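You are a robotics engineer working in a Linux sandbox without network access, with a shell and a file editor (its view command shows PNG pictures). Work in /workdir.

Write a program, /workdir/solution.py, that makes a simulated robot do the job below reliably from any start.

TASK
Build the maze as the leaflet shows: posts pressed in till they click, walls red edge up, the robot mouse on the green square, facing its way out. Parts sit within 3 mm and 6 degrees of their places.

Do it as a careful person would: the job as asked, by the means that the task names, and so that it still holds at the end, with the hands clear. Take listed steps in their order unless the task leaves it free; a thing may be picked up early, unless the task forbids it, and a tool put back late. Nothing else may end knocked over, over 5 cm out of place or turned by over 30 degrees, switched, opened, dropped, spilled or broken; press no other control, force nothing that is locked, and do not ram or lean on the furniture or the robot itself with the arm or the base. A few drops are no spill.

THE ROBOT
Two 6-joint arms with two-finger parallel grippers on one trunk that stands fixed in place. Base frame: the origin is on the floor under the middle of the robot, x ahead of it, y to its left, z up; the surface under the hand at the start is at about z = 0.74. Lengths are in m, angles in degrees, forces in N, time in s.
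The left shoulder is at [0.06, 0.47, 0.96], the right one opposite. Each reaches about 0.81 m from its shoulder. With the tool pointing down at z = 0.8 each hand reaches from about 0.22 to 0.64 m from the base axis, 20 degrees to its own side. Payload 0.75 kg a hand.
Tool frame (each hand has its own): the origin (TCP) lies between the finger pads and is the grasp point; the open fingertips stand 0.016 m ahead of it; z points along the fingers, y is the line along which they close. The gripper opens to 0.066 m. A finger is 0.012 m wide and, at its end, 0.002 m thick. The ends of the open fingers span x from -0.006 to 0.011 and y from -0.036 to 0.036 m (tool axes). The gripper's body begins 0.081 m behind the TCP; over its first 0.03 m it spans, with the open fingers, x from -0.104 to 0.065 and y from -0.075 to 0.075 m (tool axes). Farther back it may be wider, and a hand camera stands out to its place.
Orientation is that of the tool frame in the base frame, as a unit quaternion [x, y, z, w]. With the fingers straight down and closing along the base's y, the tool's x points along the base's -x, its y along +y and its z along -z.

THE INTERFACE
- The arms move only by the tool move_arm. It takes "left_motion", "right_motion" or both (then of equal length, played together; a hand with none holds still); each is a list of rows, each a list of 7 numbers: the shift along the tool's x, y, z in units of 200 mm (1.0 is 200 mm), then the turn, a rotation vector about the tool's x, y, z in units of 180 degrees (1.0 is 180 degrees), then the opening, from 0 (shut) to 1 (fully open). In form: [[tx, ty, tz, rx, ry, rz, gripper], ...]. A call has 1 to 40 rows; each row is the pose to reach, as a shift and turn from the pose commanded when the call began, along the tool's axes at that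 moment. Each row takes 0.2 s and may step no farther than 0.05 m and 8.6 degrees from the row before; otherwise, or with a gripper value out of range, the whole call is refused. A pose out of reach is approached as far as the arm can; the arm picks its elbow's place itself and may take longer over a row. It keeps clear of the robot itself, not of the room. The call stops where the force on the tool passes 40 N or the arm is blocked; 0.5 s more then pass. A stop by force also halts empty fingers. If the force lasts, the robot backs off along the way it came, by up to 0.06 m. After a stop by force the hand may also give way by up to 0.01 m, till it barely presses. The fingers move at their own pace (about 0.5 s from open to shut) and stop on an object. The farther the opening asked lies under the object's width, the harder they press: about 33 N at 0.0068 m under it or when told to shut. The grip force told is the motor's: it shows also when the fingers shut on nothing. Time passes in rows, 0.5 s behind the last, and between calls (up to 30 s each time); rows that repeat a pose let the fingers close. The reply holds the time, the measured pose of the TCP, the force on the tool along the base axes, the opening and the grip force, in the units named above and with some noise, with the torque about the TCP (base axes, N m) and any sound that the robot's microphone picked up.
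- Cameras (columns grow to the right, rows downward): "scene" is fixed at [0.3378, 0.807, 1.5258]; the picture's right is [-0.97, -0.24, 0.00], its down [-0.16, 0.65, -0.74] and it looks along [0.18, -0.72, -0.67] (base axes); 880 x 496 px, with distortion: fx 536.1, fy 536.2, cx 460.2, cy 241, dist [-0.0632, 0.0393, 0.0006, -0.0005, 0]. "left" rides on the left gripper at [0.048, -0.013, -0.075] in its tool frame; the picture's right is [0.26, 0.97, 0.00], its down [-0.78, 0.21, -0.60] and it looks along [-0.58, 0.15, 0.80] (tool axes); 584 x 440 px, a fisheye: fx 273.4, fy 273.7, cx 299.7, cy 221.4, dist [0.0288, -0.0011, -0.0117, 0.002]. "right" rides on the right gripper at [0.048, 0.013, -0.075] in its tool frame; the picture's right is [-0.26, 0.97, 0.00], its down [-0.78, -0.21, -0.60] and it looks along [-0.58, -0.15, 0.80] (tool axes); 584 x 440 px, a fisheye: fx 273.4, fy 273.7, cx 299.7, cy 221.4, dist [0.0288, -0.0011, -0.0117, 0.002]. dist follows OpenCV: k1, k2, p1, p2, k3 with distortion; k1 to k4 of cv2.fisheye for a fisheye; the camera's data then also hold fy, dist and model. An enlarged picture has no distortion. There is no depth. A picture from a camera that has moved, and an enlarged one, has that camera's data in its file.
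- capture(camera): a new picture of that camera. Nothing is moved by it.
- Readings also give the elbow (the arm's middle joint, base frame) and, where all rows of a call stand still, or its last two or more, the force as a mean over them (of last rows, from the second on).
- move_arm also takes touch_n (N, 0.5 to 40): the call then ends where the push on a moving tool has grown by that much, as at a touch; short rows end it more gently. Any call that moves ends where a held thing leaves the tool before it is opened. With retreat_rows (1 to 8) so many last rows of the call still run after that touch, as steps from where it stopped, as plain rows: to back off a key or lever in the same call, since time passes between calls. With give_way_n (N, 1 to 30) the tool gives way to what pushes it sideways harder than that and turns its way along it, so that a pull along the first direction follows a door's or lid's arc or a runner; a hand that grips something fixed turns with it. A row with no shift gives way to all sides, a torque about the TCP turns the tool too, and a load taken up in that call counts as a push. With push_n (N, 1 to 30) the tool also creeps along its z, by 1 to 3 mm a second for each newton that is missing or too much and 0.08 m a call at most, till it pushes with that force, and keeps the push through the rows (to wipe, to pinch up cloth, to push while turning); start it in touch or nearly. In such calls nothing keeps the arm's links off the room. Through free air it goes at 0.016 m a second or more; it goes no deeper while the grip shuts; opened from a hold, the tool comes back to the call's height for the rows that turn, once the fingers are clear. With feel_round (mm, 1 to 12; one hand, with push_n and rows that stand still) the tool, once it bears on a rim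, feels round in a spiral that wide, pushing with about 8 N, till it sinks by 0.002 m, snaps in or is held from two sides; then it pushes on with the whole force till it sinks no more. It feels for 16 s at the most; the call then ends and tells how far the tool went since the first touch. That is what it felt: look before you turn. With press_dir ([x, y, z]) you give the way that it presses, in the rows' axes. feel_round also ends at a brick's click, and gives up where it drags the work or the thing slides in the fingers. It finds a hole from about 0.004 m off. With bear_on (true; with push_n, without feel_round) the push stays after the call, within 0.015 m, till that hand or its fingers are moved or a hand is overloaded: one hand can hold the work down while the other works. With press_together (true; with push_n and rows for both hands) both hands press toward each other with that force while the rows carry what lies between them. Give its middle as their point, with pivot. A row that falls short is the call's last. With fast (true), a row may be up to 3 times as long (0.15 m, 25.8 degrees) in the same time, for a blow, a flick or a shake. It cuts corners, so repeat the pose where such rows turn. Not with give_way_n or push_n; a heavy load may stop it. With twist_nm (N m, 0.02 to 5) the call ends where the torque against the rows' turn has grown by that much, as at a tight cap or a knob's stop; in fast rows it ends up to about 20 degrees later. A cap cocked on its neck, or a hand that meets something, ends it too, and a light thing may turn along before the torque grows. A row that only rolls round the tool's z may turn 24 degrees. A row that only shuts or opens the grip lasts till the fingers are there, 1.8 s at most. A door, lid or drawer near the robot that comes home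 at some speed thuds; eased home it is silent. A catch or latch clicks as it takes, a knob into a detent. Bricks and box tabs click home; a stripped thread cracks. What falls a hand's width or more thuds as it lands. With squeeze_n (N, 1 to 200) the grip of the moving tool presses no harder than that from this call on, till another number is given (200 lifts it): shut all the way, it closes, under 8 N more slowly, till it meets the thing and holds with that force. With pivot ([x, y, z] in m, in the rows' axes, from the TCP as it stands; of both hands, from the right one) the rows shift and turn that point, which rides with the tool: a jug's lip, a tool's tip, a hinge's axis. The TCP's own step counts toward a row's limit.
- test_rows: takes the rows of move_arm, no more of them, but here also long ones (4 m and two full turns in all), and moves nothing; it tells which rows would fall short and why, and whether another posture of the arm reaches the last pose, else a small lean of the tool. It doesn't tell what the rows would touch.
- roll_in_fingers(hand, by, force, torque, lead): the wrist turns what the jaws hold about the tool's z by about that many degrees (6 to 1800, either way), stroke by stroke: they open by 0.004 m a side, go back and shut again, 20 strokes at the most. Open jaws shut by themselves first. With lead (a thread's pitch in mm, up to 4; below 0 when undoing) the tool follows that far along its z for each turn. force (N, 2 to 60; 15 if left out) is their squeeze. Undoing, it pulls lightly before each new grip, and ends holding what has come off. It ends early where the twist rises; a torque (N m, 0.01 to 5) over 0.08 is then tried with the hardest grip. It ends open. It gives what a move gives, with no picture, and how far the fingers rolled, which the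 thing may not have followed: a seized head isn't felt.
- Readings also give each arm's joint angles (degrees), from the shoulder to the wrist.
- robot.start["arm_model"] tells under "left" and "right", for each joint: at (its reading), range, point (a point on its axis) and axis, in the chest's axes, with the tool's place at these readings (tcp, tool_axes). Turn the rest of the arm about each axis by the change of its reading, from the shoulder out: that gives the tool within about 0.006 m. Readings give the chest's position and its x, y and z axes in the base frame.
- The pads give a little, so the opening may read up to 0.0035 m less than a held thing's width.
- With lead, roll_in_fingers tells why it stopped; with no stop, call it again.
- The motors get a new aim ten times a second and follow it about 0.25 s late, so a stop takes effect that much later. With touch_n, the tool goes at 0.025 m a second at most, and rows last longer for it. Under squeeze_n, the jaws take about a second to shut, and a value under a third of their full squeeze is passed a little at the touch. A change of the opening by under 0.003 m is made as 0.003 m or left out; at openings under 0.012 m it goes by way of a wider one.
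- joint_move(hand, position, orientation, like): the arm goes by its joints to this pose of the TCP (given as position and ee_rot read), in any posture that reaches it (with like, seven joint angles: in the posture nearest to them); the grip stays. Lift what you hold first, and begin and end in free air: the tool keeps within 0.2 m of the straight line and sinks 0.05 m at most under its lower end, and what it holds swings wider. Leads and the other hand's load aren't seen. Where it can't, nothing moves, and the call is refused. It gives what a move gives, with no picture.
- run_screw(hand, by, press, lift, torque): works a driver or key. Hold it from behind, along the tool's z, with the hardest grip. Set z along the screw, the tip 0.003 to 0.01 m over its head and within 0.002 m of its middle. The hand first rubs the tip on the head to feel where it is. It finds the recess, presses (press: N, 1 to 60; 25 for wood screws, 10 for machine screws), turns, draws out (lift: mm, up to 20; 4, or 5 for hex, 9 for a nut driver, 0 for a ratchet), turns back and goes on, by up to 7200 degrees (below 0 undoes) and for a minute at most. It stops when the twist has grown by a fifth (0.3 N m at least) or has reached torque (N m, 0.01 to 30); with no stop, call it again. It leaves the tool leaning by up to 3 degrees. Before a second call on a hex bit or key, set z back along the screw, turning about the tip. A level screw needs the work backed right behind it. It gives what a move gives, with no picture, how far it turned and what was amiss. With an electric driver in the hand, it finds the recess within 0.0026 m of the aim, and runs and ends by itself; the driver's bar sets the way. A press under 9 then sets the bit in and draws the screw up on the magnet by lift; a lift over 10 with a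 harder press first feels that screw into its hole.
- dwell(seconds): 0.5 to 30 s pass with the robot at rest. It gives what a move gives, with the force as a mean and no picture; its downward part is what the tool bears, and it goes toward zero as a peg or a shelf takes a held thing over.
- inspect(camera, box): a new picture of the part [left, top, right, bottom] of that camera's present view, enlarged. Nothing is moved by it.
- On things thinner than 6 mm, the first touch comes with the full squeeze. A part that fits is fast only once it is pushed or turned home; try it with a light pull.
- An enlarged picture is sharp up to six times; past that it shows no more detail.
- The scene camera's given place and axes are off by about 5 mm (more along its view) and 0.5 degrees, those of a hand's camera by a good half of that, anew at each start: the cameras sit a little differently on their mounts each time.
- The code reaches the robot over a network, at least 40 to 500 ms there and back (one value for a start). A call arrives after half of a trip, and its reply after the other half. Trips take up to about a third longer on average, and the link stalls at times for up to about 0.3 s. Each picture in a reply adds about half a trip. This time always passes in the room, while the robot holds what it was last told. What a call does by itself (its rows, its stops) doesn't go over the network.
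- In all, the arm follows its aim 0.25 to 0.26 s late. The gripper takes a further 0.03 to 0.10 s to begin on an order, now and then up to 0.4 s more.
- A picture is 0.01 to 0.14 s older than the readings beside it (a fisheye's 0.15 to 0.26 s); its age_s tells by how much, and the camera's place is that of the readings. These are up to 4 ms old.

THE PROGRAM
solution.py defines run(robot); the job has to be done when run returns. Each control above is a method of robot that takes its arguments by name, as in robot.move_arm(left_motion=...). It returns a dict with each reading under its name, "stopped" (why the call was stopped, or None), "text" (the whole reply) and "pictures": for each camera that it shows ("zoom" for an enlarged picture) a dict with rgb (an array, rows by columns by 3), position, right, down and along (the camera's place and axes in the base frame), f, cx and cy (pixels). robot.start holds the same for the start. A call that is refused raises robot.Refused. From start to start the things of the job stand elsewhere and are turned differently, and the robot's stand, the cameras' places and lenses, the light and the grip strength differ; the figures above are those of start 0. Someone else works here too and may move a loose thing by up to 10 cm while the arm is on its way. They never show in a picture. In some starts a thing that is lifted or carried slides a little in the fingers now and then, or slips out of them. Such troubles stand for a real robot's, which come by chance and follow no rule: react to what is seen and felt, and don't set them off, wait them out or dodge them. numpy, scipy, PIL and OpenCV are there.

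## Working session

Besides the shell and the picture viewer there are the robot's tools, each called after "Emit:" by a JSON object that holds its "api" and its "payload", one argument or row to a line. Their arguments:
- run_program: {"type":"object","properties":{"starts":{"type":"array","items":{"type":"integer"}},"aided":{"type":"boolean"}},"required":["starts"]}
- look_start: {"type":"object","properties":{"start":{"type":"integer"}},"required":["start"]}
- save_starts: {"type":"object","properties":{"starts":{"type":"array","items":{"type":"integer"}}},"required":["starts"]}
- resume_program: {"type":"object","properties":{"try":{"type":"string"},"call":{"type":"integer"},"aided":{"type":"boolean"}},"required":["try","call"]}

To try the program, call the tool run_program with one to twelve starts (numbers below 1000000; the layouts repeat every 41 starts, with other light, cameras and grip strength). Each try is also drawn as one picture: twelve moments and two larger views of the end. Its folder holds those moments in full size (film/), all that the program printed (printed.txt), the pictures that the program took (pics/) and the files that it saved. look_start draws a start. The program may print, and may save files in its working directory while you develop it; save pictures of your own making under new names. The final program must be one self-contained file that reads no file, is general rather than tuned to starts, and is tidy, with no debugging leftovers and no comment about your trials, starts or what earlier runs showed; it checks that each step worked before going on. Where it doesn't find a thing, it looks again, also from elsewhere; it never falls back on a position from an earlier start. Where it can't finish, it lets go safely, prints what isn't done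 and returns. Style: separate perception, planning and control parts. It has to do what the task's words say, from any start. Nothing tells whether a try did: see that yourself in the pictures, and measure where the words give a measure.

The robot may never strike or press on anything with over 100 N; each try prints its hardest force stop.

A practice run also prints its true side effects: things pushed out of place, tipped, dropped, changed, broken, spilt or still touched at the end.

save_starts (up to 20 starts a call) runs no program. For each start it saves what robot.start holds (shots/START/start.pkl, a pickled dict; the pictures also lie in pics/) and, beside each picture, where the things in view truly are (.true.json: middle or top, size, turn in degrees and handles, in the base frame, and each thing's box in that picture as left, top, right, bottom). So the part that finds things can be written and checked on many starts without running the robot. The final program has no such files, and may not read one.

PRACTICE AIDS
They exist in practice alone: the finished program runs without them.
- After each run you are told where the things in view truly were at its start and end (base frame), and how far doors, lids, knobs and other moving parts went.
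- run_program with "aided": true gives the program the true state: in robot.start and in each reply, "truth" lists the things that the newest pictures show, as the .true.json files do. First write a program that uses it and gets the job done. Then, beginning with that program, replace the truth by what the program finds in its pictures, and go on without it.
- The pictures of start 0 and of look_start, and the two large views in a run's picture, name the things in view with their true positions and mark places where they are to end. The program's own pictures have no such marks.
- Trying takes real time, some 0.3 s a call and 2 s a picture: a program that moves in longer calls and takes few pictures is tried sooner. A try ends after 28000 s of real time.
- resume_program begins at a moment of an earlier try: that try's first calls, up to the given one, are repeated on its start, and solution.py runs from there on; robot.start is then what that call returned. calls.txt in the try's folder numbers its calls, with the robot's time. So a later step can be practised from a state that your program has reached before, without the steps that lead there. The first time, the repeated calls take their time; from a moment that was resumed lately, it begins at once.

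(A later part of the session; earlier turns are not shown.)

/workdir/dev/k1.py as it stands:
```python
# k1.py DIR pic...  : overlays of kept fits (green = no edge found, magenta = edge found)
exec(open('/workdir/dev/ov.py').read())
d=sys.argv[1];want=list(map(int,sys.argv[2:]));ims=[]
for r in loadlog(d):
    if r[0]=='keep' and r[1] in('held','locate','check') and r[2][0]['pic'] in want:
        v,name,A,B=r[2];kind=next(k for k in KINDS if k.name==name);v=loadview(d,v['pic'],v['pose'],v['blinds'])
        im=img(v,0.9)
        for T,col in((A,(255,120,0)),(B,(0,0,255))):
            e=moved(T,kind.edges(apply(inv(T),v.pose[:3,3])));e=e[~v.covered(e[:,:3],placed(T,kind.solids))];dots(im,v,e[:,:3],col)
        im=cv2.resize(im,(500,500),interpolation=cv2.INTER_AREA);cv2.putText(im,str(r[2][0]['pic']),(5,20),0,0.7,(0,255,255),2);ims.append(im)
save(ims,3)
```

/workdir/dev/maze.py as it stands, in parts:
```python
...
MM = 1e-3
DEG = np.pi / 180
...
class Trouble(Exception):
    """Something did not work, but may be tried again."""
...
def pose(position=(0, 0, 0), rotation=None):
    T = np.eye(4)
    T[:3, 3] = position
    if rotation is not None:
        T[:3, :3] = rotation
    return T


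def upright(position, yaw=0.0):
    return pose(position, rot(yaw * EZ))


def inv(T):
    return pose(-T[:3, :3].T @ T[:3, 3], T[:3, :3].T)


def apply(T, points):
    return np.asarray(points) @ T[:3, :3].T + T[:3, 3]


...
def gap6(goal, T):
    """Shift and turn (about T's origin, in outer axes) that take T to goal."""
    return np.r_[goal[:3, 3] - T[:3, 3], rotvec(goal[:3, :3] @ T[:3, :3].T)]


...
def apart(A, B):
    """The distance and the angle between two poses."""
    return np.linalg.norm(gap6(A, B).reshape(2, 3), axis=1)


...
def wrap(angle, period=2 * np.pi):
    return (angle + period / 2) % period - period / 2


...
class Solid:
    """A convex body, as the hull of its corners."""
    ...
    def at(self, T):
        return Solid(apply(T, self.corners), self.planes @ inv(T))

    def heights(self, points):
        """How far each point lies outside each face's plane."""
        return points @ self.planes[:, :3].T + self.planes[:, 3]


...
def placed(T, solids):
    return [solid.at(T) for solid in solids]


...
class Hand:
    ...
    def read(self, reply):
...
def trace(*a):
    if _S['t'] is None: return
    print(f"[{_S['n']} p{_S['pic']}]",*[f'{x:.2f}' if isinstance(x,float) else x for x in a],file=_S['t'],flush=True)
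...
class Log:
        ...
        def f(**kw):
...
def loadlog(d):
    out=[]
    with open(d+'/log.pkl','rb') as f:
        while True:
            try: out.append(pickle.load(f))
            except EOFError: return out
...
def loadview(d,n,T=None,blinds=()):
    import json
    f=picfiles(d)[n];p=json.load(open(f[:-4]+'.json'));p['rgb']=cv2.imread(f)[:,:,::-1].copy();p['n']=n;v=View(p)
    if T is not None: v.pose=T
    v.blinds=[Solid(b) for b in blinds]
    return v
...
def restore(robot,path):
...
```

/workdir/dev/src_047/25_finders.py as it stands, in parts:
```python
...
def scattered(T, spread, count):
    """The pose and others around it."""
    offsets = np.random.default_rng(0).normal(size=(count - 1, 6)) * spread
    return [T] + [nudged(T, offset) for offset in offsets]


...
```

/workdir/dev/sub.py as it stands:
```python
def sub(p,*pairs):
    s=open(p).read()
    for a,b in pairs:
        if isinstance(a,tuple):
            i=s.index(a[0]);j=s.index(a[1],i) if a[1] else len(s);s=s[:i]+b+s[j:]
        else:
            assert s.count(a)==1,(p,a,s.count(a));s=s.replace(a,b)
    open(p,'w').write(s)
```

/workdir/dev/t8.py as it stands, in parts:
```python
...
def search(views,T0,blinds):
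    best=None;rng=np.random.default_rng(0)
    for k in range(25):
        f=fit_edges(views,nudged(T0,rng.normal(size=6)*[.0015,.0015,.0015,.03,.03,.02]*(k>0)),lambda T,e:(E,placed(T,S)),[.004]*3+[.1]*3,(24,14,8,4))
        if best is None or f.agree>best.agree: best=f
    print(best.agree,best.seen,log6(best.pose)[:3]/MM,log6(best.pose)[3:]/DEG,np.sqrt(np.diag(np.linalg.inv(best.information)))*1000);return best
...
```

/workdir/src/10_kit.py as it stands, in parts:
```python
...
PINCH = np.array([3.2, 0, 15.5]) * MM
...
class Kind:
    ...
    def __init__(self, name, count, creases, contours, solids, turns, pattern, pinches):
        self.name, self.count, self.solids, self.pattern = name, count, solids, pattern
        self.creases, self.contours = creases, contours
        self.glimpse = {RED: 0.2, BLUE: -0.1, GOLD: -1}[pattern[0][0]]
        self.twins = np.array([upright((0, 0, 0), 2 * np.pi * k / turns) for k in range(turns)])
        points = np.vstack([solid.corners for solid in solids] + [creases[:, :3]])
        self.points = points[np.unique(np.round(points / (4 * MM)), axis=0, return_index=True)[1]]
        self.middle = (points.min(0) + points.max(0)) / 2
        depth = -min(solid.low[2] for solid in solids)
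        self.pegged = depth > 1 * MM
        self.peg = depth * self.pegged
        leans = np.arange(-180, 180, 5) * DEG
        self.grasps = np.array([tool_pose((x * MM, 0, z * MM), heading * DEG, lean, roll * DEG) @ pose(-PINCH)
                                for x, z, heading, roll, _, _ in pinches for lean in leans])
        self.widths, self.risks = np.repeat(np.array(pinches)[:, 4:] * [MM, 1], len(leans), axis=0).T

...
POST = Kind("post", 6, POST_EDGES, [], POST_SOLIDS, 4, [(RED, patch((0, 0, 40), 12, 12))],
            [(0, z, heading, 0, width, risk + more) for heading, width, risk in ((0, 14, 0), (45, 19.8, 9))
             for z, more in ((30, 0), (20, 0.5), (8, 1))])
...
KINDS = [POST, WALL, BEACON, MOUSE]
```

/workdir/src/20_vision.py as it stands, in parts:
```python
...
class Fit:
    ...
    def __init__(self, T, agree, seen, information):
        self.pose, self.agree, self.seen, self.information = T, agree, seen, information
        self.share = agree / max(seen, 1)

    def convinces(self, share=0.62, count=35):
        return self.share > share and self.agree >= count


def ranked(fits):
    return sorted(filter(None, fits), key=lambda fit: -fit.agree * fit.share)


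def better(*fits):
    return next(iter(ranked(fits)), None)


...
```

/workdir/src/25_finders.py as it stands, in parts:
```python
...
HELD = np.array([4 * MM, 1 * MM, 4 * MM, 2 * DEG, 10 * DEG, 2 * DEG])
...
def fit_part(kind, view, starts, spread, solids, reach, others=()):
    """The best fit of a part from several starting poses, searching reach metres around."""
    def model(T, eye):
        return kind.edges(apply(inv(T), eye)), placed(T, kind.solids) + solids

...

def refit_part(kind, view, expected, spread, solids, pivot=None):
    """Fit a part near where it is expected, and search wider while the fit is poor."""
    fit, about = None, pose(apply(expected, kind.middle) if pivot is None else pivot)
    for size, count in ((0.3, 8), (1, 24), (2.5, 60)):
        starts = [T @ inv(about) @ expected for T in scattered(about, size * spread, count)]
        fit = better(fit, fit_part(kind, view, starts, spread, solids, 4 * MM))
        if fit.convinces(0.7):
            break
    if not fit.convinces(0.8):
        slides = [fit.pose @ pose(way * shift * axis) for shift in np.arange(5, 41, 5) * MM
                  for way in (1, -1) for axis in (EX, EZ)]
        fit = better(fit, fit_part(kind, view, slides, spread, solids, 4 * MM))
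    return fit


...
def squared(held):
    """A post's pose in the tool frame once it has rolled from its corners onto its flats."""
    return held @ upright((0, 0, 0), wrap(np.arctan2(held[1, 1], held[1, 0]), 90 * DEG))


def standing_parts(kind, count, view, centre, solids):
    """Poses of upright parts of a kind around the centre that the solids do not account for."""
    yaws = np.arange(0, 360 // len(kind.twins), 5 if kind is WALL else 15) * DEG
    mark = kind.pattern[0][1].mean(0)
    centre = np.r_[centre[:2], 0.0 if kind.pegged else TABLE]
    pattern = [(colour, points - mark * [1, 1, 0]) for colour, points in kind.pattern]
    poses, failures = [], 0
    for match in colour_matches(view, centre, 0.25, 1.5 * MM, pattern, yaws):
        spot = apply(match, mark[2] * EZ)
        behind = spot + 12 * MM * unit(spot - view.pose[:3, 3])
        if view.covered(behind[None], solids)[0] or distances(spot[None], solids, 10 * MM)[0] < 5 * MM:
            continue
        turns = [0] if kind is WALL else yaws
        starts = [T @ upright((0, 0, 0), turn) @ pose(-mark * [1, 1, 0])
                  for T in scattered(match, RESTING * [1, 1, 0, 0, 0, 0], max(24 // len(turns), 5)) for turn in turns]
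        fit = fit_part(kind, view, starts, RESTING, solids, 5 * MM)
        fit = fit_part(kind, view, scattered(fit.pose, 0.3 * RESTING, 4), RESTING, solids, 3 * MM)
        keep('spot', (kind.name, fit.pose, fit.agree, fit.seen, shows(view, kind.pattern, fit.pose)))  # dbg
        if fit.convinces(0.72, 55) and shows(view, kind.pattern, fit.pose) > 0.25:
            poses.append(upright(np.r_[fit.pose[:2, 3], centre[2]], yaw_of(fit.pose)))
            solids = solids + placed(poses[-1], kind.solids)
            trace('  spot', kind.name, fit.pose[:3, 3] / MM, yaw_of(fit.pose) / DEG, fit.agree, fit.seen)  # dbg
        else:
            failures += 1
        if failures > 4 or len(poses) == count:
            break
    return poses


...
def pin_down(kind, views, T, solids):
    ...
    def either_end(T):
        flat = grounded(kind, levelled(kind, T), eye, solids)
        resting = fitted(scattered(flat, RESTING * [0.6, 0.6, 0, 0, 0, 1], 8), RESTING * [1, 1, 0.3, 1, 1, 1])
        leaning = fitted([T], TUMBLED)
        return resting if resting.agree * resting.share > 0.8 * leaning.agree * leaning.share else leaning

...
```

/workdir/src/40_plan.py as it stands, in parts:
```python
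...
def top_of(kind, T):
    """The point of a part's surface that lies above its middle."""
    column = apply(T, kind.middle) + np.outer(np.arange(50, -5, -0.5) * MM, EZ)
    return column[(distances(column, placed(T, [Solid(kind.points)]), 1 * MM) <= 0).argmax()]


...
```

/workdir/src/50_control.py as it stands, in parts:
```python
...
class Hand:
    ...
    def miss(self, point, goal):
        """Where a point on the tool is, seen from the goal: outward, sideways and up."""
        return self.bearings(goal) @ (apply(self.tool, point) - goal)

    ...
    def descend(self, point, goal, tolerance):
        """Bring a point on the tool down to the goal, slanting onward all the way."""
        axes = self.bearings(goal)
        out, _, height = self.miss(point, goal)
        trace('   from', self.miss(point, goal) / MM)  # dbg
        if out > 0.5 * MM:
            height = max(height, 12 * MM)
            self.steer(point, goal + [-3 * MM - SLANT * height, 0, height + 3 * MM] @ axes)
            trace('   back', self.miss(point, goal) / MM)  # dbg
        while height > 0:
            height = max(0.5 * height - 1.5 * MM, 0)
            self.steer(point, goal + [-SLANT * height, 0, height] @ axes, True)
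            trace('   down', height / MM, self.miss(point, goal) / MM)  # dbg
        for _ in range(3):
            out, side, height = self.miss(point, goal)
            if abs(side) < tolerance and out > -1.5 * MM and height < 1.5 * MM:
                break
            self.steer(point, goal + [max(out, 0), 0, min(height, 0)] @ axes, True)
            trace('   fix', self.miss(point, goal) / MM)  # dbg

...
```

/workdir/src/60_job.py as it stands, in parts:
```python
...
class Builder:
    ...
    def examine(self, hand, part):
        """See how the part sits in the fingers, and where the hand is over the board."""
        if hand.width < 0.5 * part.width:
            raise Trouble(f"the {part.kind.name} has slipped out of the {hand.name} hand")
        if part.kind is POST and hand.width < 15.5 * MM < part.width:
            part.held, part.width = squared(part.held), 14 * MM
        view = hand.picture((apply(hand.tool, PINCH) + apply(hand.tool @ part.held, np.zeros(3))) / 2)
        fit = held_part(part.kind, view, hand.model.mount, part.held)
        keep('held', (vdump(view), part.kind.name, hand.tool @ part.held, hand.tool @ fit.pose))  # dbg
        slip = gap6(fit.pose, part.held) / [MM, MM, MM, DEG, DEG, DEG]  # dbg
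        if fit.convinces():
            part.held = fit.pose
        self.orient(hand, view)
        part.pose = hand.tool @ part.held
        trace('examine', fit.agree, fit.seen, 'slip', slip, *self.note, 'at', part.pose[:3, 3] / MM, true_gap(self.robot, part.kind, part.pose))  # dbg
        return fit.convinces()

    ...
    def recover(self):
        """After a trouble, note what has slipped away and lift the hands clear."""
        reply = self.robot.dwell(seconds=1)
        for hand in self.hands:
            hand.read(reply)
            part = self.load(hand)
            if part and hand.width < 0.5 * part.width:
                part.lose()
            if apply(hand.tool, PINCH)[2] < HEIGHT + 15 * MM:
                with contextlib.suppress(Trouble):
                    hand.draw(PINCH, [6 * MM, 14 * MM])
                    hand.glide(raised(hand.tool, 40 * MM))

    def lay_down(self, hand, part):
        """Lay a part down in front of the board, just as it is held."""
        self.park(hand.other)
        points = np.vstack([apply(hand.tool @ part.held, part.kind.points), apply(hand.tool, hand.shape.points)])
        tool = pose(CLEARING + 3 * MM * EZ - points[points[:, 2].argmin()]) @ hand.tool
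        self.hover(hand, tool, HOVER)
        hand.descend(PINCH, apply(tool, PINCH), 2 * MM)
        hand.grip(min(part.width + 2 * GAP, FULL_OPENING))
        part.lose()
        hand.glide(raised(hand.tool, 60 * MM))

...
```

View /workdir/pics/sheet.png

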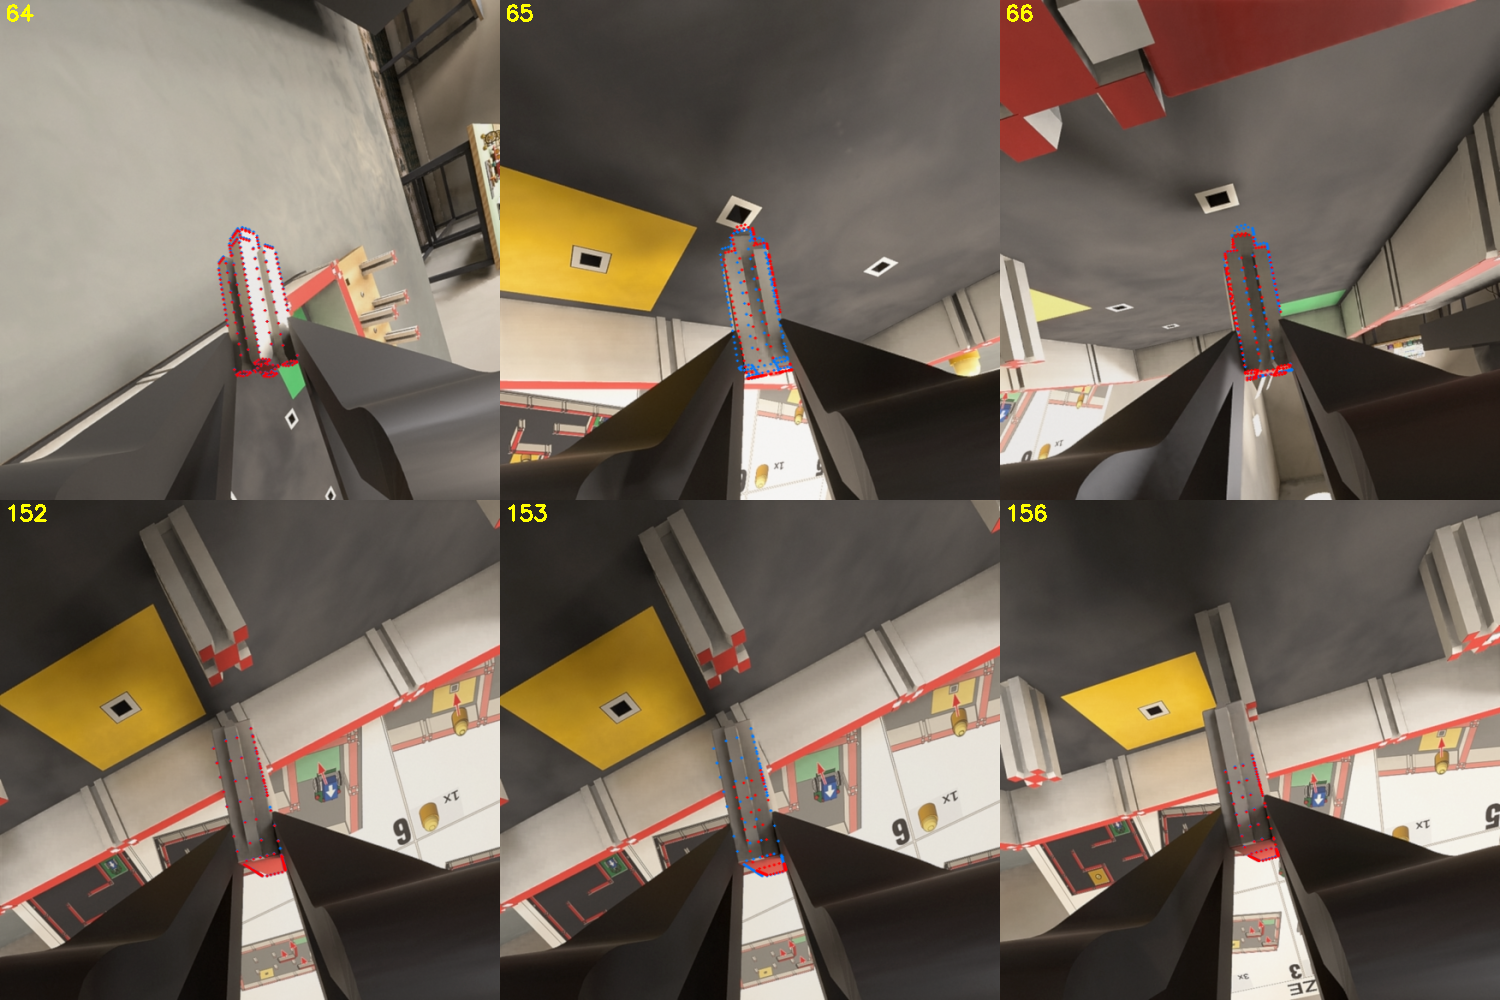

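```bash
cd /workdir; tail -14 runs/058_start16/trace.txt | cut -c1-220; python3 - <<'E'
exec(open('dev/sub.py').read())
sub('src/25_finders.py',
(('def refit_part(','def standing_parts('),'''def refit_part(kind, view, expected, spread, solids, pinch=None):
    """Fit a part near where it is expected, and search wider while the fit is poor.

    A fit from a wider search has to be clearly better, and to lie between the fingers if they pinch it.
    """
    about = pose(apply(expected, kind.middle) if pinch is None else pinch)
    searches = [[T @ inv(about) @ expected for T in scattered(about, size * spread, count)]
                for size, count in ((0.3, 8), (1, 24), (2.5, 60))]
    axes = [axis for axis in expected[:3, :3].T if np.linalg.norm(axis * spread[:3]) > 0.7 * spread[:3].max()]
    searches.append([pose(way * shift * axis) @ expected for shift in np.arange(5, 41, 5) * MM
                     for way in (1, -1) for axis in axes])
    best = None
    for starts in searches:
        fit = fit_part(kind, view, starts, spread, solids, 4 * MM)
        held = pinch is None or kind.hull.at(fit.pose).heights(pinch).max() < 2 * MM
        if not best or held and fit.score > best.score * (1.05 + apart(fit.pose, best.pose)[0] / (100 * MM)):
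            best = fit
        if best.convinces(0.8):
            break
    return best


def held_part(kind, view, mount, guesses):
    """The pose of a part in the tool frame: it may have slid or swung between the pads."""
    camera, view.pose = view.pose, mount
    fit = better(*(refit_part(kind, view, guess, HELD, [], PINCH) for guess in guesses))
    view.pose = camera
    return fit


def rolled(held, width):
    """The poses of a post in the tool frame if it has rolled till it is so wide between the pads."""
    flat = wrap(np.arctan2(held[1, 1], held[1, 0]), 90 * DEG)
    turn = max(np.arcsin(min(width / (19.8 * MM), 1)) - 45 * DEG, 0)
    return [held @ upright((0, 0, 0), flat + way * turn) for way in (1, -1)]


'''),
('resting.agree * resting.share > 0.8 * leaning.agree * leaning.share','resting.score > 0.8 * leaning.score'))
sub('src/20_vision.py',('        self.share = agree / max(seen, 1)\n','        self.share = agree / max(seen, 1)\n        self.score = agree * self.share\n'),
('-fit.agree * fit.share','-fit.score'))
sub('src/10_kit.py',('        self.middle = (','        self.hull, self.middle = Solid(points), ('))
sub('src/40_plan.py',('placed(T, [Solid(kind.points)])','[kind.hull.at(T)]'))
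sub('src/60_job.py',
('''        if part.kind is POST and hand.width < 15.5 * MM < part.width:
            part.held, part.width = squared(part.held), 14 * MM
''','''        guesses, width = [part.held], hand.width + 1 * MM
        if part.kind is POST and abs(width - part.width) > 1.3 * MM:
            guesses, part.width = rolled(part.held, width), width
            part.held = guesses[0]
'''),
('hand.model.mount, part.held)','hand.model.mount, guesses)'))
E
python3 dev/build.py dev
cat > dev/k2.py <<'E'
# refit all kept held/locate fits with the current code; show the ones that change
exec(open('/workdir/dev/ov.py').read())
import time
for d in sys.argv[1:]:
  lg=loadlog(d);st=sorted(glob.glob(d+'/state_*.pkl'))[0];b=restore(None,st);cam=None;n=0;t0=time.time();low=[]
  for r in lg:
    if r[0] in('inspect','capture'): cam=r[1]['camera']
    if r[0]=='keep' and r[1]=='held':
        v,name,A,B=r[2];kind=next(k for k in KINDS if k.name==name);v=loadview(d,v['pic'],v['pose'],v['blinds']);h=b.hands[cam=='right']
        tool=v.pose@inv(h.model.mount);f=held_part(kind,v,h.model.mount,[inv(tool)@A]);n+=1
        g=gap6(tool@f.pose,B)/[MM,MM,MM,DEG,DEG,DEG];g2=gap6(tool@f.pose,A)/[MM,MM,MM,DEG,DEG,DEG]
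        if np.abs(g).max()>2.5 or f.share<0.65: print(d[5:],v.pic if hasattr(v,'pic') else '',name,f.agree,f.seen,'vs old',np.round(g),'vs expected',np.round(g2))
  print(d,n,f'{(time.time()-t0)/n:.2f}s each')
E
python3 dev/k2.py runs/058_start14 > /tmp/a.txt & python3 dev/k2.py runs/058_start16; wait; cat /tmp/a.txt
```

```text
[882 p174] examine 50 55 slip [ 0.66 -0.    0.57  0.02 -1.84 -0.34] board 156 180 [ 0.   -0.03  0.8 ] at [-161.18    7.1    81.57] TRUE d [41.9  5.9 38. ] dyaw 78.7 tilt 21/22.9
[882 p174]   way right 0.00 0 2.00 10
[884 p175] locate wall 57 93 [-150.1    12.84   85.85] moved [ 11.08   5.74   4.28 -19.77   6.8    4.22] TRUE d [29.3 -6.7 33. ] dyaw 75.2 tilt 21/17.0
[884 p175] TROUBLE the right hand does not see the wall
[885 p175] CHECKPOINT recovered 885
[885 p175]   way right 0.00 0 2.00 10
[886 p175]   way left 110.00 0 0.69 3
[887 p175]    from [-7.39  0.02 40.36]
[888 p175]    down 18.68 [-4.41  0.59 19.85]
[889 p175]    down 7.84 [-2.01  1.19  9.94]
[890 p175]    down 2.42 [-0.17  1.16 10.43]
[891 p175]    down 0.00 [ 0.11  0.54 11.21]
[892 p175] TEXT move_arm stopped in row 1 (left hand): the force on the tool passed its limit at 48 N (the readings are from after the stop); the commanded pose is now the measured one ['stops so far: 1, the hardest at 4
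[893 p175] TEXT joint_move None ['stops so far: 1, the hardest at 48 N']
058_start16 61 post 109 171 vs old [-15.   9.  -0.  -4.   1.  -2.] vs expected [-0.  0.  0. -0.  1.  0.]
058_start16 62 post 113 171 vs old [  2. -11.   4.   6.  -3.  -3.] vs expected [ 1.  5.  1.  4. -1. -2.]
058_start16 63 post 111 174 vs old [-0.  0.  0.  0.  0.  0.] vs expected [-1.  1.  1. -2.  1. -1.]
058_start16 85 post 110 171 vs old [ 0. -0.  0.  0. -0.  0.] vs expected [-2. -1. -1.  0.  1.  0.]
058_start16 131 wall 69 86 vs old [ 0.  2.  0. -1. -4.  0.] vs expected [-1.  3. -1. -1. -4. -0.]
058_start16 157 wall 48 58 vs old [-40.  -8.   1. -10.  -0.  -0.] vs expected [-0. -1.  0. -0. -4.  5.]
058_start16 159 wall 52 74 vs old [-0. -1. -0.  7. -1.  5.] vs expected [-0. -2. -0. -0.  0. -0.]
058_start16 160 wall 53 74 vs old [ 2.  7.  3. -2. -3.  9.] vs expected [ 2.  1.  1. -1. -0. -1.]
058_start16 161 wall 49 75 vs old [ 1. 15.  5. -4. -8. 25.] vs expected [-2.  2.  0.  0.  1. -3.]
058_start16 162 wall 40 61 vs old [ 19. -14.  -9.   6. -10.  27.] vs expected [-0.  1. -0.  0. -0.  0.]
runs/058_start16 60 0.46s each
058_start14 65 post 110 174 vs old [-0. -0. -1.  1. -1.  0.] vs expected [ -1.  -0.  -1. -10.  12.  -2.]
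058_start14 153 wall 73 96 vs old [-35.   0.   2.   1.  -2.  -0.] vs expected [ 0.  0.  0.  0. -0.  0.]
058_start14 165 wall 69 90 vs old [-0.  1. -4.  3. -0.  0.] vs expected [-0. -1.  0.  0.  1.  0.]
058_start14 166 wall 66 102 vs old [-5.  0. 15. -1.  1.  0.] vs expected [-1. -0. 10. -1. -2.  0.]
058_start14 167 wall 66 92 vs old [  0. -16.   0.   0.  -0.  -0.] vs expected [-0. -0.  0. -1.  0.  0.]
runs/058_start14 86 0.27s each
```

```bash
cd /workdir; python3 - <<'E'
import glob,re,numpy as np
E=[]
for f in glob.glob('runs/05[178]_*/trace.txt'):
    for l in open(f):
        m=re.search(r'down ([\d.]+) \[(.*?)\]',l)
        if m: v=np.array(m[2].split(),float);E.append((v[2]-float(m[1]),float(m[1]),f[5:16],l[:11]))
E.sort(reverse=True);print(len(E),[(round(e[0],1),e[1],e[2],e[3]) for e in E[:22]]);print(np.percentile([e[0] for e in E],[1,50,90,99]))
E
grep -E "p(5[7-9]|6[0-3])\]" runs/058_start16/trace.txt | grep -E "==|clasp|examine" | cut -c1-200;  python3 dev/k1.py runs/058_start16 60 61 62
```

```text
1852 [(np.float64(11.2), 0.0, '058_start16', '[891 p175] '), (np.float64(8.0), 2.42, '058_start16', '[890 p175] '), (np.float64(6.4), 3.02, '051_start11', '[445 p87]  '), (np.float64(6.0), 4.87, '051_start8/', '[551 p101] '), (np.float64(5.7), 3.16, '051_start8/', '[381 p79]  '), (np.float64(4.9), 2.87, '051_start11', '[433 p86]  '), (np.float64(4.8), 4.1, '058_start3/', '[784 p161] '), (np.float64(4.8), 4.09, '051_start7/', '[102 p47]  '), (np.float64(4.6), 2.97, '051_start11', '[422 p85]  '), (np.float64(4.5), 4.16, '051_start2/', '[113 p48]  '), (np.float64(4.3), 3.67, '051_start10', '[321 p71]  '), (np.float64(4.3), 5.78, '051_start11', '[229 p63]  '), (np.float64(4.1), 4.52, '051_start10', '[294 p68]  '), (np.float64(4.0), 4.76, '058_start14', '[486 p103] '),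 (np.float64(3.8), 3.95, '058_start14', '[1017 p182]'), (np.float64(3.7), 4.37, '051_start8/', '[426 p84]  '), (np.float64(3.5), 0.91, '051_start11', '[730 p127] '), (np.float64(3.4), 4.43, '051_start10', '[335 p72]  '), (np.float64(3.1), 4.26, '051_start5/', '[633 p119] '), (np.float64(3.1), 0.0, '051_start11', '[434 p86]  '), (np.float64(3.1), 4.31, '051_start2/', '[100 p47]  '), (np.float64(3.1), 0.0, '051_start11', '[716 p125] ')]
[-1.2047  0.31    1.249   3.08  ]
[172 p58] == TAKE post [ 5.54 99.27  7.27] l lean 31 hd 7 roll -0 J2 59 J4 -33 J5 53 [0. 0. 8.] skew 0.00 cost 2.05
[179 p59] clasp 12.90 14.00 [-10.29   9.89   3.17] [ 1.14 -0.13  0.09]
[183 p60] examine 119 164 slip [ 1.32  1.19  3.31 -0.81  0.69  0.03] board 69 72 [-0.06 -0.14  0.21] at [ 6.75 99.86 55.36] TRUE d [-0.1 -1.   0.8] dyaw 37.6 tilt 91/90.7
[183 p60] == HANDOVER 20.73 l lean 41 hd -24 roll 9 J2 32 J4 -55 J5 34 r lean -32 hd 107 roll 54 J2 44 J4 74 J5 61
[185 p61] examine 116 176 slip [-12.7    0.97  10.64  -3.54   2.71   0.81] board 340 369 [ 0.57  0.62 -0.05] at [-157.09   -0.23  100.29] TRUE d [-15.6   7.9   0.5] dyaw -20.3 tilt 79/81.7
[186 p61] == HANDOVER 21.20 l lean 50 hd -122 roll -33 J2 50 J4 58 J5 76 r lean -36 hd 79 roll 14 J2 30 J4 46 J5 30
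[188 p62] examine 127 173 slip [12.28 -0.93 -9.34  1.07 -2.14 -0.87] board 54 54 [ 0.03 -0.19  0.09] at [-162.43   30.82   94.54] TRUE d [0.1 2.1 1.5] dyaw -1.5 tilt 74/75.3
[189 p62] == HANDOVER 21.11 l lean 42 hd -28 roll 7 J2 31 J4 -54 J5 30 r lean -32 hd 107 roll 54 J2 44 J4 74 J5 61
[191 p63] examine 111 174 slip [ 0.45 -0.03 -1.29  2.41 -0.92 -0.33] board 362 395 [ 0.41  0.2  -0.09] at [-171.98    9.5   100.5 ] TRUE d [-1.1 -0.4  0.4] dyaw -2.7 tilt 79/78.4
```

View /workdir/pics/sheet.png

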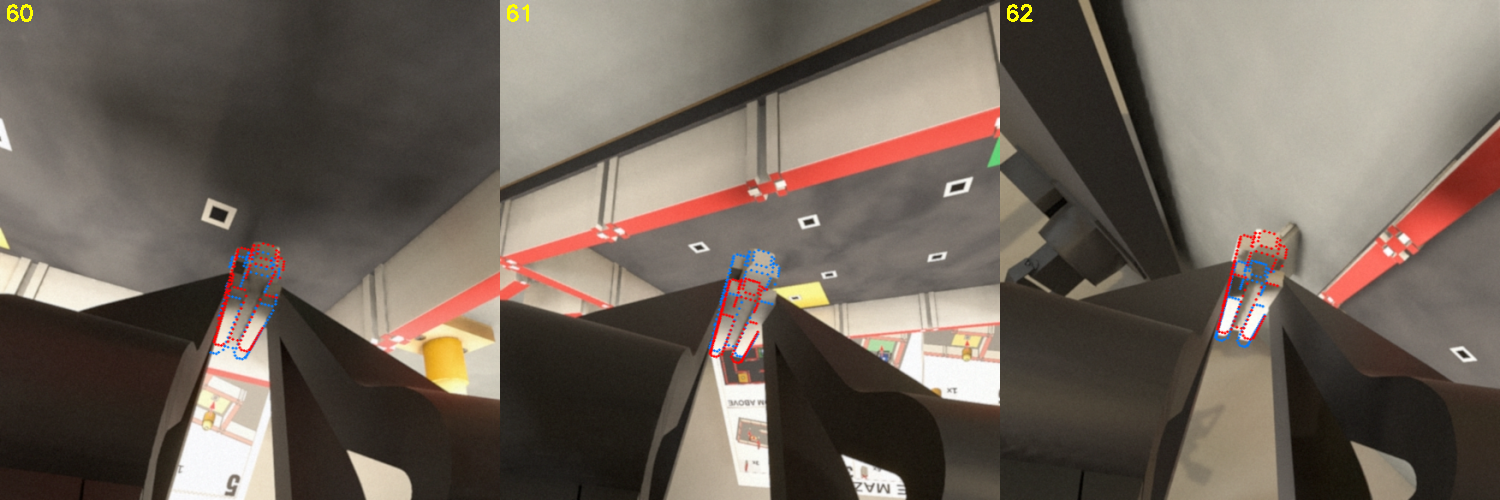

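```bash
cd /workdir; python3 - <<'E'
exec(open('dev/sub.py').read())
sub('src/50_control.py',
('''            trace('   down', height / MM, self.miss(point, goal) / MM)  # dbg
''','''            trace('   down', height / MM, self.miss(point, goal) / MM)  # dbg
            if self.miss(point, goal)[2] > height + 7.5 * MM:
                raise Trouble(f"the {self.name} hand has met something on its way down")
'''))
sub('src/60_job.py',
('''        hand.descend(PINCH, apply(tool, PINCH), 2 * MM)
''','''        with contextlib.suppress(Trouble):
            hand.descend(PINCH, apply(tool, PINCH), 2 * MM)
'''))
E
python3 dev/build.py dev
```

```text
(no output)
```

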